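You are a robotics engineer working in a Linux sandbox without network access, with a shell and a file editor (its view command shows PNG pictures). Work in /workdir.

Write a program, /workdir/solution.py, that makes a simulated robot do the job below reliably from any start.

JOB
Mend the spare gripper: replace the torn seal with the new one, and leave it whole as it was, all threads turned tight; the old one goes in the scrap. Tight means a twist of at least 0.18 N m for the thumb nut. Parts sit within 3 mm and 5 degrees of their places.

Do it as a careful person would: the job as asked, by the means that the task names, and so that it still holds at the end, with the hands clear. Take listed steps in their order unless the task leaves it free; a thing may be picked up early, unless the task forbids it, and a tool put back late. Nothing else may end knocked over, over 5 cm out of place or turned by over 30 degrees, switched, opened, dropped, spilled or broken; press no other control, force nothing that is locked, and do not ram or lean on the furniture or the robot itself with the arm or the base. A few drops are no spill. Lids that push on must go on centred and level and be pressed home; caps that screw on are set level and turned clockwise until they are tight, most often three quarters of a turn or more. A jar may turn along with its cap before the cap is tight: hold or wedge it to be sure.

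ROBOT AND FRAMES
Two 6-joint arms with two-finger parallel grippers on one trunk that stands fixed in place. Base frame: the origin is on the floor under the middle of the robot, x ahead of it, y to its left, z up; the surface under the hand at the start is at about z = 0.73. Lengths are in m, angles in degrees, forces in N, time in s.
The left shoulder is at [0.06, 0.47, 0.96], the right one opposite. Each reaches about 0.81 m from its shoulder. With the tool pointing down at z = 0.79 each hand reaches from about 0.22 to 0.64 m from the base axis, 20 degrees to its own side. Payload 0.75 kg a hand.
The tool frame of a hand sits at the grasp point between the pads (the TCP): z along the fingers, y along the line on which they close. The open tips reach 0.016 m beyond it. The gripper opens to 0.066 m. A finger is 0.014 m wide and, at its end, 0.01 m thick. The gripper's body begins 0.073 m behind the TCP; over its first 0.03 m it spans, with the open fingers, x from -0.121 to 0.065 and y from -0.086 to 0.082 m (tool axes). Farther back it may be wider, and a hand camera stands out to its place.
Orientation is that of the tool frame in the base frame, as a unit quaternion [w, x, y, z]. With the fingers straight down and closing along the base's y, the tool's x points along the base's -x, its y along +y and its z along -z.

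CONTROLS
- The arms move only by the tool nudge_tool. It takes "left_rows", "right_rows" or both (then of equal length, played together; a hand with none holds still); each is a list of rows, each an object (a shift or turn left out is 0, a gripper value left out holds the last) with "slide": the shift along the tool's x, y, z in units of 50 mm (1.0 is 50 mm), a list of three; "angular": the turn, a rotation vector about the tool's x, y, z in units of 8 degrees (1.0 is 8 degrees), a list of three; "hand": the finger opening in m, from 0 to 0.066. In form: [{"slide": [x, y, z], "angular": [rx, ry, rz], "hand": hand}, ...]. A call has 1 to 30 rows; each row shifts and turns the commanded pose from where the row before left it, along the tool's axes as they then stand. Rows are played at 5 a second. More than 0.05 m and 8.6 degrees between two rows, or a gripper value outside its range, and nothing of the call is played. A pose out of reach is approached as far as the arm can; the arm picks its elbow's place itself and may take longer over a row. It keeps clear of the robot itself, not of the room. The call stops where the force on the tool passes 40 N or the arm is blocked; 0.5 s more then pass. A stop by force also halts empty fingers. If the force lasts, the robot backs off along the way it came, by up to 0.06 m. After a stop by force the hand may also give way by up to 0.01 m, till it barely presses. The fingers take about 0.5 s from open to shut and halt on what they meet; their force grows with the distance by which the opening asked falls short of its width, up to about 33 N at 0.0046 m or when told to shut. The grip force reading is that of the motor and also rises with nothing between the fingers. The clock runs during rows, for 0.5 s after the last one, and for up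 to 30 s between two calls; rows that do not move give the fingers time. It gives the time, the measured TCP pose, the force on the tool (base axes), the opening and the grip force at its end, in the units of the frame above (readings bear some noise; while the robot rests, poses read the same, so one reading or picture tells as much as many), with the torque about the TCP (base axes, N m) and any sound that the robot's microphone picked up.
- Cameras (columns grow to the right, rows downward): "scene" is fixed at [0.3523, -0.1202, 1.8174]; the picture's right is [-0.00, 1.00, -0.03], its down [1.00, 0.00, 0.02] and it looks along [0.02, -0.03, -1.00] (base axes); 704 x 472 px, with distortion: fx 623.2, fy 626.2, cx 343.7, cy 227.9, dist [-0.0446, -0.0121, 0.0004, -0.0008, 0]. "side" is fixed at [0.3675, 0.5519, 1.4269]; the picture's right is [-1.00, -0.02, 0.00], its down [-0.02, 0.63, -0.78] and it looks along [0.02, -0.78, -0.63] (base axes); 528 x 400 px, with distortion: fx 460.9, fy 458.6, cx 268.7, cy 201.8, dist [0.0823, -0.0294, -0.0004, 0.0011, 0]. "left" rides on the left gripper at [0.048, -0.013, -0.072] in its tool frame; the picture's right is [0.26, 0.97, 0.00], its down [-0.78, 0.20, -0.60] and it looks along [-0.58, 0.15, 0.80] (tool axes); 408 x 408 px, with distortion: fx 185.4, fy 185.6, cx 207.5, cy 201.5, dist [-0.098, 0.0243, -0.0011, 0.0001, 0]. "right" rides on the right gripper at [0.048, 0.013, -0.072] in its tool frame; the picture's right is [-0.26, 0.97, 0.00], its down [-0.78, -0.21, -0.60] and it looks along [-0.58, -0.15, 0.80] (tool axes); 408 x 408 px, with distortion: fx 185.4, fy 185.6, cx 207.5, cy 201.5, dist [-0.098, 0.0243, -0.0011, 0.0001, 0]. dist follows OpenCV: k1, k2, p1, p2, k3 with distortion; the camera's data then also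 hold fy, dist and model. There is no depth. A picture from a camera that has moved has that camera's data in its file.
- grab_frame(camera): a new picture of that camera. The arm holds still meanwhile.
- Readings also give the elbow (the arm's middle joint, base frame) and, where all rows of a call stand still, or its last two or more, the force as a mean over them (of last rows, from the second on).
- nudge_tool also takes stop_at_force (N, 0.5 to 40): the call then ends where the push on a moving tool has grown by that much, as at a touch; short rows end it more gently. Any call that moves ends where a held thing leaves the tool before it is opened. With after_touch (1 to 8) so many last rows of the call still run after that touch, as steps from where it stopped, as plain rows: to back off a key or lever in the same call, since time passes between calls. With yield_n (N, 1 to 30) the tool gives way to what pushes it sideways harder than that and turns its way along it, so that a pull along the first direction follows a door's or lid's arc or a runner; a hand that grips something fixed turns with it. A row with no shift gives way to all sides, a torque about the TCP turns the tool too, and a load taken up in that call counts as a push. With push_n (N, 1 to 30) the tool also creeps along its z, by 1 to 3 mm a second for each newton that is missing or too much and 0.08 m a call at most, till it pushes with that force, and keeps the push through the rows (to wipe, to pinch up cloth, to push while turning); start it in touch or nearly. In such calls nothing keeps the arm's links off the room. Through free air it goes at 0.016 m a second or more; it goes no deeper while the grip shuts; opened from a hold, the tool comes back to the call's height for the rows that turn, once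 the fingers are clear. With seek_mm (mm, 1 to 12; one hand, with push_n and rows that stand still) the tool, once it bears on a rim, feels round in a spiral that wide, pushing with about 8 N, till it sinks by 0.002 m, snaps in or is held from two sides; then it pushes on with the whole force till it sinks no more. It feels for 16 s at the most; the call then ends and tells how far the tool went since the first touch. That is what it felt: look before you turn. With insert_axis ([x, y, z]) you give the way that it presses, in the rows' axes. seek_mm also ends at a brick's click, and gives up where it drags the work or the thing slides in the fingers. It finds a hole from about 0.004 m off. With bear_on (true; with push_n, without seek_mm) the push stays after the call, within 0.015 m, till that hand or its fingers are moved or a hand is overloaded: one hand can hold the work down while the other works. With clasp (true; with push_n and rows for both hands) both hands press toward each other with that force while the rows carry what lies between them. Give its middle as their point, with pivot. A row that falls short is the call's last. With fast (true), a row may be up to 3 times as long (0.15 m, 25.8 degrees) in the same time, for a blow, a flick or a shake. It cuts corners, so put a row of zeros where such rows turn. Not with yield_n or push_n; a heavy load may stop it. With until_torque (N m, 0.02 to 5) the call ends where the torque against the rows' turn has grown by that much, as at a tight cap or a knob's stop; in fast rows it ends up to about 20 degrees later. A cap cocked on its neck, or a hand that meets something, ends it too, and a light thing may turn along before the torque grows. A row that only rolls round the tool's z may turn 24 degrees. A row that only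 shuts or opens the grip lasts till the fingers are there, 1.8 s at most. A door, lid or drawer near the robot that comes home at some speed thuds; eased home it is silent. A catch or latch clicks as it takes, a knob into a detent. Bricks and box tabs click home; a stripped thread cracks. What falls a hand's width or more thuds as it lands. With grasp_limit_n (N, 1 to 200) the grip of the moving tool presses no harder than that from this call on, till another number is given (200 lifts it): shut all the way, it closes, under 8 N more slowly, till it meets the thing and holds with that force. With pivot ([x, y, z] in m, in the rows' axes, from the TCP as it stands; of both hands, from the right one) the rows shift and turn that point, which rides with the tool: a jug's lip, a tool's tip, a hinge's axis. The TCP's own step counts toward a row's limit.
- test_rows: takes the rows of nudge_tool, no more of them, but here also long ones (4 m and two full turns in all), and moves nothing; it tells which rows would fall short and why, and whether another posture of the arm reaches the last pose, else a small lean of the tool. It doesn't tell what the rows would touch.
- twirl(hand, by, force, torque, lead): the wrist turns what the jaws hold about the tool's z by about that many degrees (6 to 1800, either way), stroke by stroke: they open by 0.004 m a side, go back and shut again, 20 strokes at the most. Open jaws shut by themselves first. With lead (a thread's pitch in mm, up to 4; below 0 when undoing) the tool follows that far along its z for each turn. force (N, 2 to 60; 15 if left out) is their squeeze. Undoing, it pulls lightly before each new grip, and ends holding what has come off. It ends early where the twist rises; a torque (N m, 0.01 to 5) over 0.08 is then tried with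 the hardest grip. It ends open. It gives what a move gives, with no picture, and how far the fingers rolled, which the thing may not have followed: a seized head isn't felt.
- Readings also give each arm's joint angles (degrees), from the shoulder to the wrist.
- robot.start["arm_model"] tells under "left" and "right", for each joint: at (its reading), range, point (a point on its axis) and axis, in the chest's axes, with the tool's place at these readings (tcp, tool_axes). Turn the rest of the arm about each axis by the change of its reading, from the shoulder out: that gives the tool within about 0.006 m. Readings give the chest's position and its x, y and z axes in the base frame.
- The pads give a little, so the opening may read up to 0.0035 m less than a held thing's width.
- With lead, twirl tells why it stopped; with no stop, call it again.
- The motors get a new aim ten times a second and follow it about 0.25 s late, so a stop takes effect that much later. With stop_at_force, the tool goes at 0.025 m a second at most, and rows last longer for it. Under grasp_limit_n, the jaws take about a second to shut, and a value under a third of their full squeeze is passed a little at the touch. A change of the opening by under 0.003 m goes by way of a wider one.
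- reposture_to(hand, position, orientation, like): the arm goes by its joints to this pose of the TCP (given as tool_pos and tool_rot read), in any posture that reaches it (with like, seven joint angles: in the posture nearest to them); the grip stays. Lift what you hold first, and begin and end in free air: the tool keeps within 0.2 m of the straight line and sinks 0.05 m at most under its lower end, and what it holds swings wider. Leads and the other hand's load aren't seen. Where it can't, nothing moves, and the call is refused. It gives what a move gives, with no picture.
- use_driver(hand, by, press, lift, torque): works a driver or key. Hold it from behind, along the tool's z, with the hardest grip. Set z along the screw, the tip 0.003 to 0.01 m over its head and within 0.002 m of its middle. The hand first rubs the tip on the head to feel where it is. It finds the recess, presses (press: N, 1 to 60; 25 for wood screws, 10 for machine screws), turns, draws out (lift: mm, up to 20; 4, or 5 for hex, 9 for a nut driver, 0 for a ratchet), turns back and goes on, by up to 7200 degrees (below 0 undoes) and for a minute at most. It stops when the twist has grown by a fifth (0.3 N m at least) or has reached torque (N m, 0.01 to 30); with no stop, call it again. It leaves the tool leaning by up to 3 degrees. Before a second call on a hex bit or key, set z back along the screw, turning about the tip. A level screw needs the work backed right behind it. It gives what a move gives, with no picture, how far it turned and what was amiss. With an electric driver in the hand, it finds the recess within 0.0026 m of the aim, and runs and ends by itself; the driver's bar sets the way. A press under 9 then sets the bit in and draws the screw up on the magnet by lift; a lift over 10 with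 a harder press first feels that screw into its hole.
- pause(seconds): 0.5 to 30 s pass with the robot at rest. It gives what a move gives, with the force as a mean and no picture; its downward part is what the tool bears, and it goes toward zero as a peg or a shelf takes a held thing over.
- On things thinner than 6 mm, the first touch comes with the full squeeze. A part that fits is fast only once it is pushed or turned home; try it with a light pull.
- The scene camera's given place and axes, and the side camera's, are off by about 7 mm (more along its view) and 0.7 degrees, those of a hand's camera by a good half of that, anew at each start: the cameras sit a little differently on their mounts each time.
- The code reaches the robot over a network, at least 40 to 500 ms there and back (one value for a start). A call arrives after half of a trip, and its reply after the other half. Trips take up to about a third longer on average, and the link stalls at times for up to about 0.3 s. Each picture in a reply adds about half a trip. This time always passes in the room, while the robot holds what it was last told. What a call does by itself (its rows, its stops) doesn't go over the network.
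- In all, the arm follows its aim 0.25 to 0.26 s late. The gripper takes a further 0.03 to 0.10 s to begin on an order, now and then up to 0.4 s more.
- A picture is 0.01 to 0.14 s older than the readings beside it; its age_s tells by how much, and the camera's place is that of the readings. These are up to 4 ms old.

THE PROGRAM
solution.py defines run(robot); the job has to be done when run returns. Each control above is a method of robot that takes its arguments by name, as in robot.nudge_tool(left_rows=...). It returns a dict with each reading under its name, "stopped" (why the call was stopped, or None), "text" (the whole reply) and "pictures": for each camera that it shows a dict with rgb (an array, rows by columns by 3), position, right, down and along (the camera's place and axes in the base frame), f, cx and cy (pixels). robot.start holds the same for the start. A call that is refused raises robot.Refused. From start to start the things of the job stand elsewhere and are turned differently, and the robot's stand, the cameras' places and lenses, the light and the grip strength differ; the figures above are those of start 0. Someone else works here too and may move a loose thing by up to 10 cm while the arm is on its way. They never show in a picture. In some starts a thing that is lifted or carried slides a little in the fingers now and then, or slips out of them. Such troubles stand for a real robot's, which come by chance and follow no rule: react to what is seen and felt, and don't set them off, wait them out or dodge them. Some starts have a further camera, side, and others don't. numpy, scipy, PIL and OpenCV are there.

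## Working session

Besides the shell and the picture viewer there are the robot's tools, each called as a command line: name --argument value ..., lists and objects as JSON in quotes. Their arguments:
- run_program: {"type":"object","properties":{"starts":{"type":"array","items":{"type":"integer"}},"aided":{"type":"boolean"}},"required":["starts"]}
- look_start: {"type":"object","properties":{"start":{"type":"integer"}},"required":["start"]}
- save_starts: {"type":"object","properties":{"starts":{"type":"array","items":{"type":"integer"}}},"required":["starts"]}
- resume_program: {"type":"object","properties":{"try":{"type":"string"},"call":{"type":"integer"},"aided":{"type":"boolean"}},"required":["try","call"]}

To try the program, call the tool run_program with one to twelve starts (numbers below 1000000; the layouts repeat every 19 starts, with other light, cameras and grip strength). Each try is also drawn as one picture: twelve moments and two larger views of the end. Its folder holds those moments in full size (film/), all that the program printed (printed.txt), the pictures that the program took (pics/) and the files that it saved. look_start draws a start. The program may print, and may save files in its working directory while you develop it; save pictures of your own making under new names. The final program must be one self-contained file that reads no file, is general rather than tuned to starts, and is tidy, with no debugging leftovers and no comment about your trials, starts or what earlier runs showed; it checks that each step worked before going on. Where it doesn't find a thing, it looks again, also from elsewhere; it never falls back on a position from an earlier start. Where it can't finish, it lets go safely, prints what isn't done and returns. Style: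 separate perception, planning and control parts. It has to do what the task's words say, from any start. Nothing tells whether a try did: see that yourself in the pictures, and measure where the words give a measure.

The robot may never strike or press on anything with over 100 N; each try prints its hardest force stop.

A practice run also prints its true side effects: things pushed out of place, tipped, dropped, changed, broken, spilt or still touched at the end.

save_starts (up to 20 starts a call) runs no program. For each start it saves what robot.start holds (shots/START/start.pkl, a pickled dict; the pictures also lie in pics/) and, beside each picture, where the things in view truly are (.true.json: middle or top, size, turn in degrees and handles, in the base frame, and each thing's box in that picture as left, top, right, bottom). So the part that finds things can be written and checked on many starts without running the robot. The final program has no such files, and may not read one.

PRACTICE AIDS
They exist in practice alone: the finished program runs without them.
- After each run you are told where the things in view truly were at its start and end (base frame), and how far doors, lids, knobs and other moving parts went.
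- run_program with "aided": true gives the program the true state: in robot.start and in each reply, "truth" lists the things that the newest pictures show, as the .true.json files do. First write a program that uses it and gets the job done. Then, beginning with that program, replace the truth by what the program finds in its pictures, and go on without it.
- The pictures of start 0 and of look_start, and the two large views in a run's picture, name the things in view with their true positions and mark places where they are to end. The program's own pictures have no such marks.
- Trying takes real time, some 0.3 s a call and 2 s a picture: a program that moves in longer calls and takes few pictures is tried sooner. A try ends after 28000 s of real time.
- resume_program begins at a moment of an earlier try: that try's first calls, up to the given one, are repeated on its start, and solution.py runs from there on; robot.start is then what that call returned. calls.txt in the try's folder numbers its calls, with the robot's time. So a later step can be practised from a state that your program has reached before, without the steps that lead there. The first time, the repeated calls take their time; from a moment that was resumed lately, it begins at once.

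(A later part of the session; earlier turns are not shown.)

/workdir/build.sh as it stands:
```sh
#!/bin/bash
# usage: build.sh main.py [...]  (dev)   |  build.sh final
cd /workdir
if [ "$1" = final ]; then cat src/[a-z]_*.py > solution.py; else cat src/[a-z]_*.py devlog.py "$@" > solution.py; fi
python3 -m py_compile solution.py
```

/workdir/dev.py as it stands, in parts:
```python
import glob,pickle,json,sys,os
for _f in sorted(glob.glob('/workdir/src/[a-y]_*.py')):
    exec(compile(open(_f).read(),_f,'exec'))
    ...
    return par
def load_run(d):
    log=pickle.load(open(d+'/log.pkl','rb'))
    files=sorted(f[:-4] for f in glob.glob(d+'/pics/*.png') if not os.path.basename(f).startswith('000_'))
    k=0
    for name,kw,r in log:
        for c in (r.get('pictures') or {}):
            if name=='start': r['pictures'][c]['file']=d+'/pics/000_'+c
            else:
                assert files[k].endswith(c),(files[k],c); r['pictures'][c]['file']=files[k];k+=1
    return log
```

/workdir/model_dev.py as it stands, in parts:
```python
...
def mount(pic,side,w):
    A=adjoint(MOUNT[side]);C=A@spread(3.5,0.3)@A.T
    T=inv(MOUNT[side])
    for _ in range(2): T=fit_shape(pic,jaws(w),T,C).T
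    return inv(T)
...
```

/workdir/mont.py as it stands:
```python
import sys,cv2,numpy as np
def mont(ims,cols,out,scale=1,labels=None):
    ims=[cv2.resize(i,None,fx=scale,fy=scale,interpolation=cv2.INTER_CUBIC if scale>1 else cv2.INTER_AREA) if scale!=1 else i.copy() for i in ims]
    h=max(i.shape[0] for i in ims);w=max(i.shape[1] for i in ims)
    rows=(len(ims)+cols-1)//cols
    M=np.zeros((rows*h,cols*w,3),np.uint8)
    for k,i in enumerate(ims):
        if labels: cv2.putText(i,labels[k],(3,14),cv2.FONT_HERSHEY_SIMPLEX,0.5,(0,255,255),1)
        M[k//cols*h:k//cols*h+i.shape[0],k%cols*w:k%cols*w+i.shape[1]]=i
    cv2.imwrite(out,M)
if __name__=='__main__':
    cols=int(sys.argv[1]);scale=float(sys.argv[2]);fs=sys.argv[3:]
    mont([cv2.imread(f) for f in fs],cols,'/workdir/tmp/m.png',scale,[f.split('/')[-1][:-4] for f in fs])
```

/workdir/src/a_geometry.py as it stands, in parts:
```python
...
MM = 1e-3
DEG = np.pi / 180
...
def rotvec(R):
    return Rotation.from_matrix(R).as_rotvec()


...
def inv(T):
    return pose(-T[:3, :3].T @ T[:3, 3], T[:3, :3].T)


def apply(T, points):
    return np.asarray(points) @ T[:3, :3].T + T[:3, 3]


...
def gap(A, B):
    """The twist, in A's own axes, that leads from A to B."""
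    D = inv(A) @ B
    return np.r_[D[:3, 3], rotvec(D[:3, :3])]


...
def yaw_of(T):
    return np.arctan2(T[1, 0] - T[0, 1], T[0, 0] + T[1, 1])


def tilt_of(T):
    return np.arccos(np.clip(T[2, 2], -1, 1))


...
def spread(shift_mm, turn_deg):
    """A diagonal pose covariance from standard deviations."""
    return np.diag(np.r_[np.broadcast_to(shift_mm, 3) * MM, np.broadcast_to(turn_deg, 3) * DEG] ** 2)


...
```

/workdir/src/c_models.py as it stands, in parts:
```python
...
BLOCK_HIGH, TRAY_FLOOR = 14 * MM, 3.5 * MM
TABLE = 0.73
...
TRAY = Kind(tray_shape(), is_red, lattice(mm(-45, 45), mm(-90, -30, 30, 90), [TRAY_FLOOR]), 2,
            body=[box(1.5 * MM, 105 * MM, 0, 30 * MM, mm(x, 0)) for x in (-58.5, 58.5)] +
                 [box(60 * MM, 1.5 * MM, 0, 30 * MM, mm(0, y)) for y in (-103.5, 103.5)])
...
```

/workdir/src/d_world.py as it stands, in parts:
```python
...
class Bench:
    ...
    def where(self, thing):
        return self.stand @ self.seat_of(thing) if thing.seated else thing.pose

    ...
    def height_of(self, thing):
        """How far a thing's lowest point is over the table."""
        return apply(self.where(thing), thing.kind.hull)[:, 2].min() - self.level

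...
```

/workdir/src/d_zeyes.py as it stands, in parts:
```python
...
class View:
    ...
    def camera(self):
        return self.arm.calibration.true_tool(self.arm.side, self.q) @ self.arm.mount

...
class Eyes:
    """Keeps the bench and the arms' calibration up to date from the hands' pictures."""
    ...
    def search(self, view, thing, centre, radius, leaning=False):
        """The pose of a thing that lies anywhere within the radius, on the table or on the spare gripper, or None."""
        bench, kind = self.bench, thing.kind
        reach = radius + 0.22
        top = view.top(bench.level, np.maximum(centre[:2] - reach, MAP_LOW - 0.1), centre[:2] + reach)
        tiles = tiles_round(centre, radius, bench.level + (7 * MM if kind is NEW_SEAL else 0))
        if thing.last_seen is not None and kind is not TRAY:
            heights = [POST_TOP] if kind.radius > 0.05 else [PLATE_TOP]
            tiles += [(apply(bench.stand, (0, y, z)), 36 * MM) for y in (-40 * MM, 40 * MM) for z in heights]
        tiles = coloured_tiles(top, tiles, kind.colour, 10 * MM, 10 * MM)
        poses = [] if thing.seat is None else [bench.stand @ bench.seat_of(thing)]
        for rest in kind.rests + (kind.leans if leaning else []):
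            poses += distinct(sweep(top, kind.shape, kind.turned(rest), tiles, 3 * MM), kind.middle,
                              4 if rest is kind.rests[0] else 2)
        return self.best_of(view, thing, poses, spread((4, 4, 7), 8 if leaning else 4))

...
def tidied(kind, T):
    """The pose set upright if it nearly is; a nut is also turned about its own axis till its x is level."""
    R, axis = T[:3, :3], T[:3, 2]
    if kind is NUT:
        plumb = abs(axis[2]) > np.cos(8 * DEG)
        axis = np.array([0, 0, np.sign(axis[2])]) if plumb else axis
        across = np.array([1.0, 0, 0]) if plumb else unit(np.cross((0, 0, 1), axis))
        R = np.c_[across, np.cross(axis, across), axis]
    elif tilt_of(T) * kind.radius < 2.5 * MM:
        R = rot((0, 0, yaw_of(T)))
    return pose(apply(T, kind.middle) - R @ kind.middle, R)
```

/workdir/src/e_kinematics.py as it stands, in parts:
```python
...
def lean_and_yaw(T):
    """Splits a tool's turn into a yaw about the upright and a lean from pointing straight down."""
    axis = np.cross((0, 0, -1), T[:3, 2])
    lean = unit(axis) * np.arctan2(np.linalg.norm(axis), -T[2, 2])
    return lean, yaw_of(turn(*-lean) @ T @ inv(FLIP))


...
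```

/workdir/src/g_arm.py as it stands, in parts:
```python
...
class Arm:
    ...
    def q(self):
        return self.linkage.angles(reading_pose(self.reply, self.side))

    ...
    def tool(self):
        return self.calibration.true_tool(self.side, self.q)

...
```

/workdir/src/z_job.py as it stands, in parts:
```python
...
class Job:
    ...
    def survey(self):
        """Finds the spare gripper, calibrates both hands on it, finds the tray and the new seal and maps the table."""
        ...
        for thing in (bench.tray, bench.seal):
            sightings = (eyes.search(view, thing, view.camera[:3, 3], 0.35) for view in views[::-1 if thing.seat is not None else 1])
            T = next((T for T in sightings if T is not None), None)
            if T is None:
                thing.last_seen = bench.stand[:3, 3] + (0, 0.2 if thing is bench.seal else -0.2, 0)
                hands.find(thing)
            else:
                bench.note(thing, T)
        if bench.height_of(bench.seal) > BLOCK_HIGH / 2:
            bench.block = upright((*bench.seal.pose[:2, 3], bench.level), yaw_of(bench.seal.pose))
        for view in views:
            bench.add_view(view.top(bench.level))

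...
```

```bash
cd /workdir && python3 t3.py | grep -v "^0 " | head -30; cat > devlog.py <<'EOF'


import pickle as _pickle, os as _os, time as _time, traceback as _tb
np.set_printoptions(precision=2,suppress=True,linewidth=190)
def fmt(t): return '[%s | %s]'%(' '.join('%.1f'%(x/MM) for x in t[:3]),' '.join('%.1f'%(x/DEG) for x in t[3:]))
def fp(T): return 'None' if T is None else '(%.1f %.1f %.1f yaw %.0f tilt %.0f)'%(T[0,3]/MM,T[1,3]/MM,(T[2,3]-TABLE)/MM,yaw_of(T)/DEG,tilt_of(T)/DEG)
def ft(T):
    l,y=lean_and_yaw(T);return '(%.1f %.1f %.1f yaw %.0f lean %.0f)'%(T[0,3]/MM,T[1,3]/MM,(T[2,3]-TABLE)/MM,y/DEG,np.linalg.norm(l)/DEG)
_KINDS=('PLATE','NEW_SEAL','TORN_SEAL','NUT','FINGER','TRAY')
def _dump(obj,path,robot):
    G=globals()
    class P(_pickle.Pickler):
        def persistent_id(p,o):
            if o is robot: return ('robot',)
            if isinstance(o,type) and G.get(o.__name__) is o and o.__module__==Logged.__module__: return ('cls',o.__name__)
            if isinstance(o,Kind): return ('cls',[k for k in _KINDS if G[k] is o][0])
    with open(path,'wb') as f: P(f).dump(obj)
def _load(path,robot):
    G=globals()
    class U(_pickle.Unpickler):
        def persistent_load(u,i): return robot if i[0]=='robot' else G[i[1]]
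    return U(open(path,'rb')).load()
class Logged:
    def __init__(s, robot):
        s._r = robot; s.start = robot.start; s.Refused = robot.Refused; s.log = [("start", {}, s._strip(robot.start))]; s.calls=0; s.truth=robot.start.get('truth',[]); s.time=0; s.pics=0
    @staticmethod
    def _strip(r):
        r = dict(r)
        r["pictures"] = {c: {k: v for k, v in p.items() if k != "rgb"} for c, p in (r.get("pictures") or {}).items()}
        return r
    def __getattr__(s, name):
        def call(**kw):
            s.calls+=1; r = getattr(s._r, name)(**kw); s.time=r.get('time',s.time)
            s.log.append((name, kw, s._strip(r)))
            if name=='grab_frame': s.truth=r.get('truth',[]); s.pics+=1; s.raw=r['pictures'][kw['camera']]
            if r.get('stopped') or r.get('heard'): say('  !',r.get('stopped'),r.get('heard'))
            return r
        return call
    def note(s, kind, **kw):
        s.log.append((kind, kw, {}))
    def save(s):
        _pickle.dump(s.log, open("log.pkl", "wb"))
    def checkpoint(s,name,obj):
        _dump((s.calls,obj),'ck_%s.pkl'%name,s); say('CHECKPOINT',name)
    def restore(s,path):
        s.calls,obj=_load(path,s)
        return obj
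ROBOT=None
def say(*a): print('%4d %4.0f'%(ROBOT.calls,ROBOT.time) if ROBOT else '',*a)
def _after(cls,name,f):
    old=getattr(cls,name)
    def new(self,*a,**k):
        t=_time.process_time();n=ROBOT.calls if ROBOT else 0
        r=old(self,*a,**k);f(self,r,a,k,_time.process_time()-t,(ROBOT.calls if ROBOT else 0)-n);return r
    setattr(cls,name,new)
def _before(cls,name,f):
    old=getattr(cls,name)
    def new(self,*a,**k): f(self,a,k);return old(self,*a,**k)
    setattr(cls,name,new)
_TRUE={'finger':'gripper finger','new seal':'seal','scrap tray':'scrap tray'}
def _true(thing,T):
    if not ROBOT or T is None: return ''
    c=apply(T,thing.kind.middle);ts=[t for t in ROBOT.truth if t['name']==_TRUE.get(thing.name,thing.name) and 'centre' in t]
    if not ts: return ''
    t=min(ts,key=lambda t:np.linalg.norm(c-t['centre']));return 'true-bel %s tilt %s'%((t['centre']-c)/MM,t.get('tilt'))
_last={}
_refit=refit
def refit(*a,**k):
    _last['fit']=f=_refit(*a,**k);_last.setdefault('all',[]).append(f);return f
def _fits():
    fs=[f for f in _last.pop('all',[]) if f]
    return ' '.join('m%.2f/n%.0f'%(f.match,f.count) for f in sorted(fs,key=lambda f:-f.score)[:3])
def _note(kind,view,**kw):
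    if ROBOT: ROBOT.note(kind,pic=view.number,side=view.arm.side,q=view.q,mount=view.arm.mount,width=view.width_,camera=view.camera,**kw)
def _view(s,r,a,k,dt,n): s.number=ROBOT.pics if ROBOT else 0;s.width_=s.arm.width;s.raw=a[1]
_after(View,'__init__',_view)
_sight=Eyes.sight_stand
def sight_stand(s,view,*a,**k):
    before=inv(s.bench.stand)@view.camera@inv(view.arm.mount);t=_time.process_time();r=_sight(s,view,*a,**k);f=_last.get('fit')
    seen=inv(f.T)@inv(view.arm.mount) if f else before
    say('  stand p%d'%view.number,view.arm.side,r,_fits(),'innov',fmt(np.r_[seen[:3,3]-before[:3,3],rotvec(seen[:3,:3]@before[:3,:3].T)]),'%.1fs'%(_time.process_time()-t))
    _note('stand',view,ok=r,fit=f,on={i:(t.seated,t.fast) for i,t in enumerate(s.bench.things)},stand=s.bench.stand,held=view.arm.held and (view.arm.held.thing.name,view.arm.held.T));return r
Eyes.sight_stand=sight_stand
def _loc(s,r,a,k,dt,n):
    say('  locate p%d'%a[0].number,a[1].name,fp(r),_fits(),fmt(gap(s.bench.where(a[1]),r)) if r is not None else 'expected '+fp(s.bench.where(a[1])),_true(a[1],r if r is not None else s.bench.where(a[1])))
    _note('locate',a[0],name=a[1].name,T=r,prior=s.bench.where(a[1]))
_after(Eyes,'locate',_loc)
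def _search(s,r,a,k,dt,n):
    say('  search p%d'%a[0].number,a[1].name,a[4:],fp(r),_fits(),_true(a[1],r),'%.1fs'%dt);_note('search',a[0],name=a[1].name,T=r,centre=a[2],radius=a[3])
_after(Eyes,'search',_search)
_hold=Eyes.check_hold
def check_hold(s,view):
    h=view.arm.held;T=h.T;r=_hold(s,view);say('  hold p%d'%view.number,r,_fits(),fmt(gap(T,h.T)),_true(h.thing,view.arm.tool@h.T));_note('hold',view,name=h.thing.name,T=h.T,prior=T);return r
Eyes.check_hold=check_hold
def _settle(s,r,a,k,dt,n):
    p=a[1] if len(a)>1 else np.zeros(3)
    if n or not r: say('  settle',r,n,'miss',fmt(np.r_[apply(s.tool,p)-apply(a[0],p),rotvec(s.tool[:3,:3]@a[0][:3,:3].T)]))
_after(Arm,'settle',_settle)
def _state(tag):
    def f(s,r,a,k,dt,n): say('  '+tag,'%.1f'%(a[0]/MM),'tool',ft(s.tool),'part',fp(s.tool@s.held.T) if s.held else '','F',s.force,'w %.1f'%(s.width/MM))
    return f
for _n in ('sink','stir','grip'): _after(Arm,_n,_state(_n))
_after(Arm,'roll',lambda s,r,a,k,dt,n:say('  roll %.0f'%(a[0]/DEG),'q5 %.0f'%(s.q[5]/DEG),'twist %.3f'%s.twist,ft(s.tool),'F',s.force,'w %.1f'%(s.width/MM)) if s.width<.03 else 0)
_after(Hands,'cross',lambda s,r,a,k,dt,n:say('  went',a[0].side,ft(a[0].tool),'miss',(a[0].tool[:3,3]-a[1][:3,3])/MM,'F',a[0].force))
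_before(Hands,'let_go',lambda s,a,k:say('  let go',fp(a[0].tool@a[0].held.T),'F',a[0].force))
_before(Job,'bring',lambda s,a,k:(ROBOT.checkpoint('%02d'%(12-len(s.steps)),s),say('BRING',a[0].name,a[1])))
_plan_move=plan_move
def plan_move(*a):
    t=_time.process_time();p=_plan_move(*a)
    say(' plan',*((p.arm.side,'final' if p.final else '','cost %.2f'%p.cost,'from',fp(p.place),'tool',ft(p.tool),'to',fp(p.goal),'tool',ft(p.goal@inv(p.hold.T))) if p else ('NONE',)),'%.1fs'%(_time.process_time()-t));return p
_run=run
def main(robot): _run(robot)
def resume(robot,path):
    job=robot.restore(path);old=Job.__new__
    job.survey=lambda:0
    G=globals();J=G['Job'];G['Job']=lambda robot:job
    try: _run(robot)
    finally: G['Job']=J
def run(robot):
    global ROBOT
    ROBOT=robot=Logged(robot)
    try: main(robot)
    except Exception: print(_tb.format_exc())
    finally: robot.save();say('END',robot.pics,'pictures')
EOF
cat > x_survey.py <<'EOF'
VIEWS=[]
_after(View,'__init__',lambda s,r,a,k,dt,n:VIEWS.append((s.arm.side,s.width_,dict(a[1]))))
def main(robot):
    job=Job(robot)
    try: job.survey()
    finally:
        _dump((job,VIEWS),'survey.pkl',robot);robot.checkpoint('00',job)
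    say('stand',fp(job.bench.stand),'seal',fp(job.bench.seal.pose),'tray',fp(job.bench.tray.pose),[a.mount[:3,3]/MM for a in job.arms])
EOF
./build.sh x_survey.py
```

```text
1 leaflet [0.7, -0.045, 0.863] [0.42, 0.193, 0.265] -93.0 0 [0.73, 0.995]
2 leaflet [0.654, -0.135, 0.863] [0.42, 0.193, 0.265] -85.0 0 [0.73, 0.995]
3 leaflet [0.663, 0.74, 0.863] [0.42, 0.193, 0.265] -90.0 0 [0.73, 0.995]
4 leaflet [0.675, -0.042, 0.863] [0.42, 0.193, 0.265] -86.0 0 [0.73, 0.995]
6 leaflet [0.704, -0.164, 0.863] [0.42, 0.193, 0.265] -93.0 0 [0.73, 0.995]
7 leaflet [0.663, -0.054, 0.863] [0.42, 0.193, 0.265] -91.0 0 [0.73, 0.995]
10 leaflet [0.638, -0.074, 0.863] [0.42, 0.193, 0.265] -87.0 0 [0.73, 0.995]
11 leaflet [0.636, -0.017, 0.863] [0.42, 0.193, 0.265] -83.0 0 [0.73, 0.995]
12 leaflet [0.645, -0.199, 0.863] [0.42, 0.193, 0.265] -87.0 0 [0.73, 0.995]
14 leaflet [0.708, -0.166, 0.863] [0.42, 0.193, 0.265] -86.0 0 [0.73, 0.995]
15 leaflet [0.682, -0.028, 0.863] [0.42, 0.193, 0.265] -92.0 0 [0.73, 0.995]
16 leaflet [0.716, -0.101, 0.863] [0.42, 0.193, 0.265] -87.0 0 [0.73, 0.995]
17 leaflet [0.687, -0.105, 0.863] [0.42, 0.193, 0.265] -81.0 0 [0.73, 0.995]
18 leaflet [0.663, 0.74, 0.863] [0.42, 0.193, 0.265] -90.0 0 [0.73, 0.995]
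0.3058598044856498 0.3000035333125262 0.19971627374853557 [ 0.06 -0.47  0.96]
```

run_program --starts '[7]' --aided true

```text
start 7: the program crashed; ended at 45 s after 16 calls; force stops 0; side effects: none; picture: runs/014_start7/film.png
truly, at the start (base frame, m): seal middle [0.496, 0.031, 0.749], turned -80.0 degrees; cover plate middle [0.364, -0.13, 0.856], turned -90.0 degrees; thumb nut middle [0.364, -0.067, 0.869], turned -90.0 degrees; gripper finger middle [0.364, -0.107, 0.901], turned -90.0 degrees; thumb nut middle [0.364, -0.193, 0.869], turned -90.0 degrees; gripper finger middle [0.364, -0.153, 0.901], turned 90.0 degrees; torn seal middle [0.364, -0.13, 0.847], turned -90.0 degrees; scrap top [0.454, -0.4, 0.733], turned -90.0 degrees; seal block middle [0.496, 0.031, 0.737], turned -80.0 degrees; scrap tray middle [0.454, -0.4, 0.745], turned -90.0 degrees; leaflet middle [0.663, -0.054, 0.863], turned -91.0 degrees
truly, at the end (base frame, m): seal middle [0.496, 0.031, 0.749], turned -80.0 degrees; cover plate middle [0.364, -0.13, 0.856], turned -90.0 degrees; thumb nut middle [0.364, -0.067, 0.869], turned -90.0 degrees; gripper finger middle [0.364, -0.107, 0.901], turned -90.0 degrees; thumb nut middle [0.364, -0.193, 0.869], turned -90.0 degrees; gripper finger middle [0.364, -0.153, 0.901], turned 90.0 degrees; torn seal middle [0.364, -0.13, 0.847], turned -90.0 degrees; scrap top [0.454, -0.4, 0.733], turned -90.0 degrees; seal block middle [0.496, 0.031, 0.737], turned -80.0 degrees; scrap tray middle [0.454, -0.4, 0.745], turned -90.0 degrees; leaflet middle [0.663, -0.054, 0.863], turned -91.0 degrees
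   6   11   stand p3 right True m0.79/n789 m0.39/n449 m0.36/n419 innov [-280.4 -83.6 -731.6 | -1.2 -0.9 69.2] 5.4s
   7   21   went right (333.9 -159.0 276.2 yaw 90 lean 0) miss [ 0.27  0.42 -2.19] F [-1.  -0.2 -1.9]
   8   21   stand p4 right True m0.82/n632 innov [-0.8 -1.1 0.9 | -0.1 0.1 -0.1] 0.3s
  10   29   went right (334.9 -98.2 277.4 yaw -90 lean 0) miss [1.47 1.29 1.11] F [4.1 3.9 1.5]
  11   29   stand p5 right True m0.78/n620 innov [0.1 0.0 0.3 | 0.0 0.1 -0.0] 0.3s
  12   34   went right (299.5 -353.8 325.7 yaw -0 lean 1) miss [-0.47 -1.34  5.7 ] F [2.3 1.3 2.6]
  13   38   went left (286.7 5.0 296.5 yaw -64 lean 0) miss [-0.44  0.31  0.09] F [-3.6  7.  -5. ]
  14   38   stand p6 left True m0.76/n775 m0.41/n698 m0.25/n648 innov [-7.8 48.2 -21.5 | -8.7 0.1 -2.0] 3.9s
  15   45   went left (272.2 -27.7 254.3 yaw -20 lean 0) miss [-1.23 -1.58 -1.75] F [-0.3  0.3  0. ]
  16   45   stand p7 left True m0.82/n596 innov [1.6 -0.6 0.4 | -0.0 0.4 0.2] 0.3s
  16   45   search p1 scrap tray () (449.4 -400.2 -6.8 yaw 0 tilt 5) m0.86/n114 m0.86/n114 m0.86/n114 true-bel [3.19 0.   6.89] tilt 0 1.6s
  16   45   search p7 new seal () (488.5 33.1 6.1 yaw 11 tilt 0) m0.80/n174 m0.81/n174 m0.43/n236 true-bel [ 7.5  -2.08  7.86] tilt 0 1.5s
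  16   45 CHECKPOINT 00
  16   45 stand (356.9 -130.7 -4.0 yaw 1 tilt 0) seal (488.5 33.1 6.1 yaw 11 tilt 0) tray (449.4 -400.2 -6.8 yaw 0 tilt 5) [array([ 42.49,   9.96, -67.7 ]), array([ 46.76,  -9.27, -68.7 ])]
Traceback (most recent call last):
  File "solution.py", line 2144, in run
    finally: robot.save();say('END',robot.pics,'pictures')
             ~~~~~~~~~~^^
  File "solution.py", line 2062, in save
    _pickle.dump(s.log, open("log.pkl", "wb"))
    ~~~~~~~~~~~~^^^^^^^^^^^^^^^^^^^^^^^^^^^^^^
_pickle.PicklingError: Can't pickle <class '<run_path>.Fit'>: import of module '<run_path>' failed
```

```bash
cd /workdir && cat > ed.py <<'EOF'
def sub(path, old, new):
    path=path if '/' in path or path.endswith('.py') else __import__('glob').glob('/workdir/src/%s*.py'%path)[0]
    s=open(path).read(); assert s.count(old)==1,(path,old,s.count(old)); open(path,'w').write(s.replace(old,new))
EOF
python3 - <<'EOF'
from ed import sub
sub('devlog.py','_pickle.dump(s.log, open("log.pkl", "wb"))','_dump(s.log,"log.pkl",s)')
sub('d_zeyes','spread((4, 4, 7), 8 if leaning else 4))','spread((4, 4, 7), 8 if leaning else (2, 2, 4)))')
sub('d_zeyes','elif tilt_of(T) * kind.radius < 2.5 * MM:','elif tilt_of(T) * kind.radius < 2.5 * MM or kind is TRAY:')
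sub('z_job','''        if bench.height_of(bench.seal) > BLOCK_HIGH / 2:
            bench.block =''','''        bench.block =''')
EOF
cat > dev.py.new <<'EOF'
EOF
rm dev.py.new
python3 - <<'EOF'
s=open('/workdir/dev.py').read()
s=s.replace("glob.glob('/workdir/src/[a-y]_*.py'))","glob.glob('/workdir/src/[a-z]_*.py'))")
s=s.replace("def load_run(d):\n    log=pickle.load(open(d+'/log.pkl','rb'))","""def load(path,robot=None):
    G=globals()
    class U(pickle.Unpickler):
        def persistent_load(u,i): return robot if i[0]=='robot' else G[i[1]]
    return U(open(path,'rb')).load()
def fp(T): return 'None' if T is None else '(%.1f %.1f %.1f yaw %.0f tilt %.0f)'%(T[0,3]/MM,T[1,3]/MM,(T[2,3]-TABLE)/MM,yaw_of(T)/DEG,tilt_of(T)/DEG)
def ft(T):
    l,y=lean_and_yaw(T);return '(%.1f %.1f %.1f yaw %.0f lean %.0f)'%(T[0,3]/MM,T[1,3]/MM,(T[2,3]-TABLE)/MM,y/DEG,np.linalg.norm(l)/DEG)
def load_run(d):
    log=load(d+'/log.pkl')""")
open('/workdir/dev.py','w').write(s)
EOF
./build.sh x_survey.py
```

```text
(no output)
```

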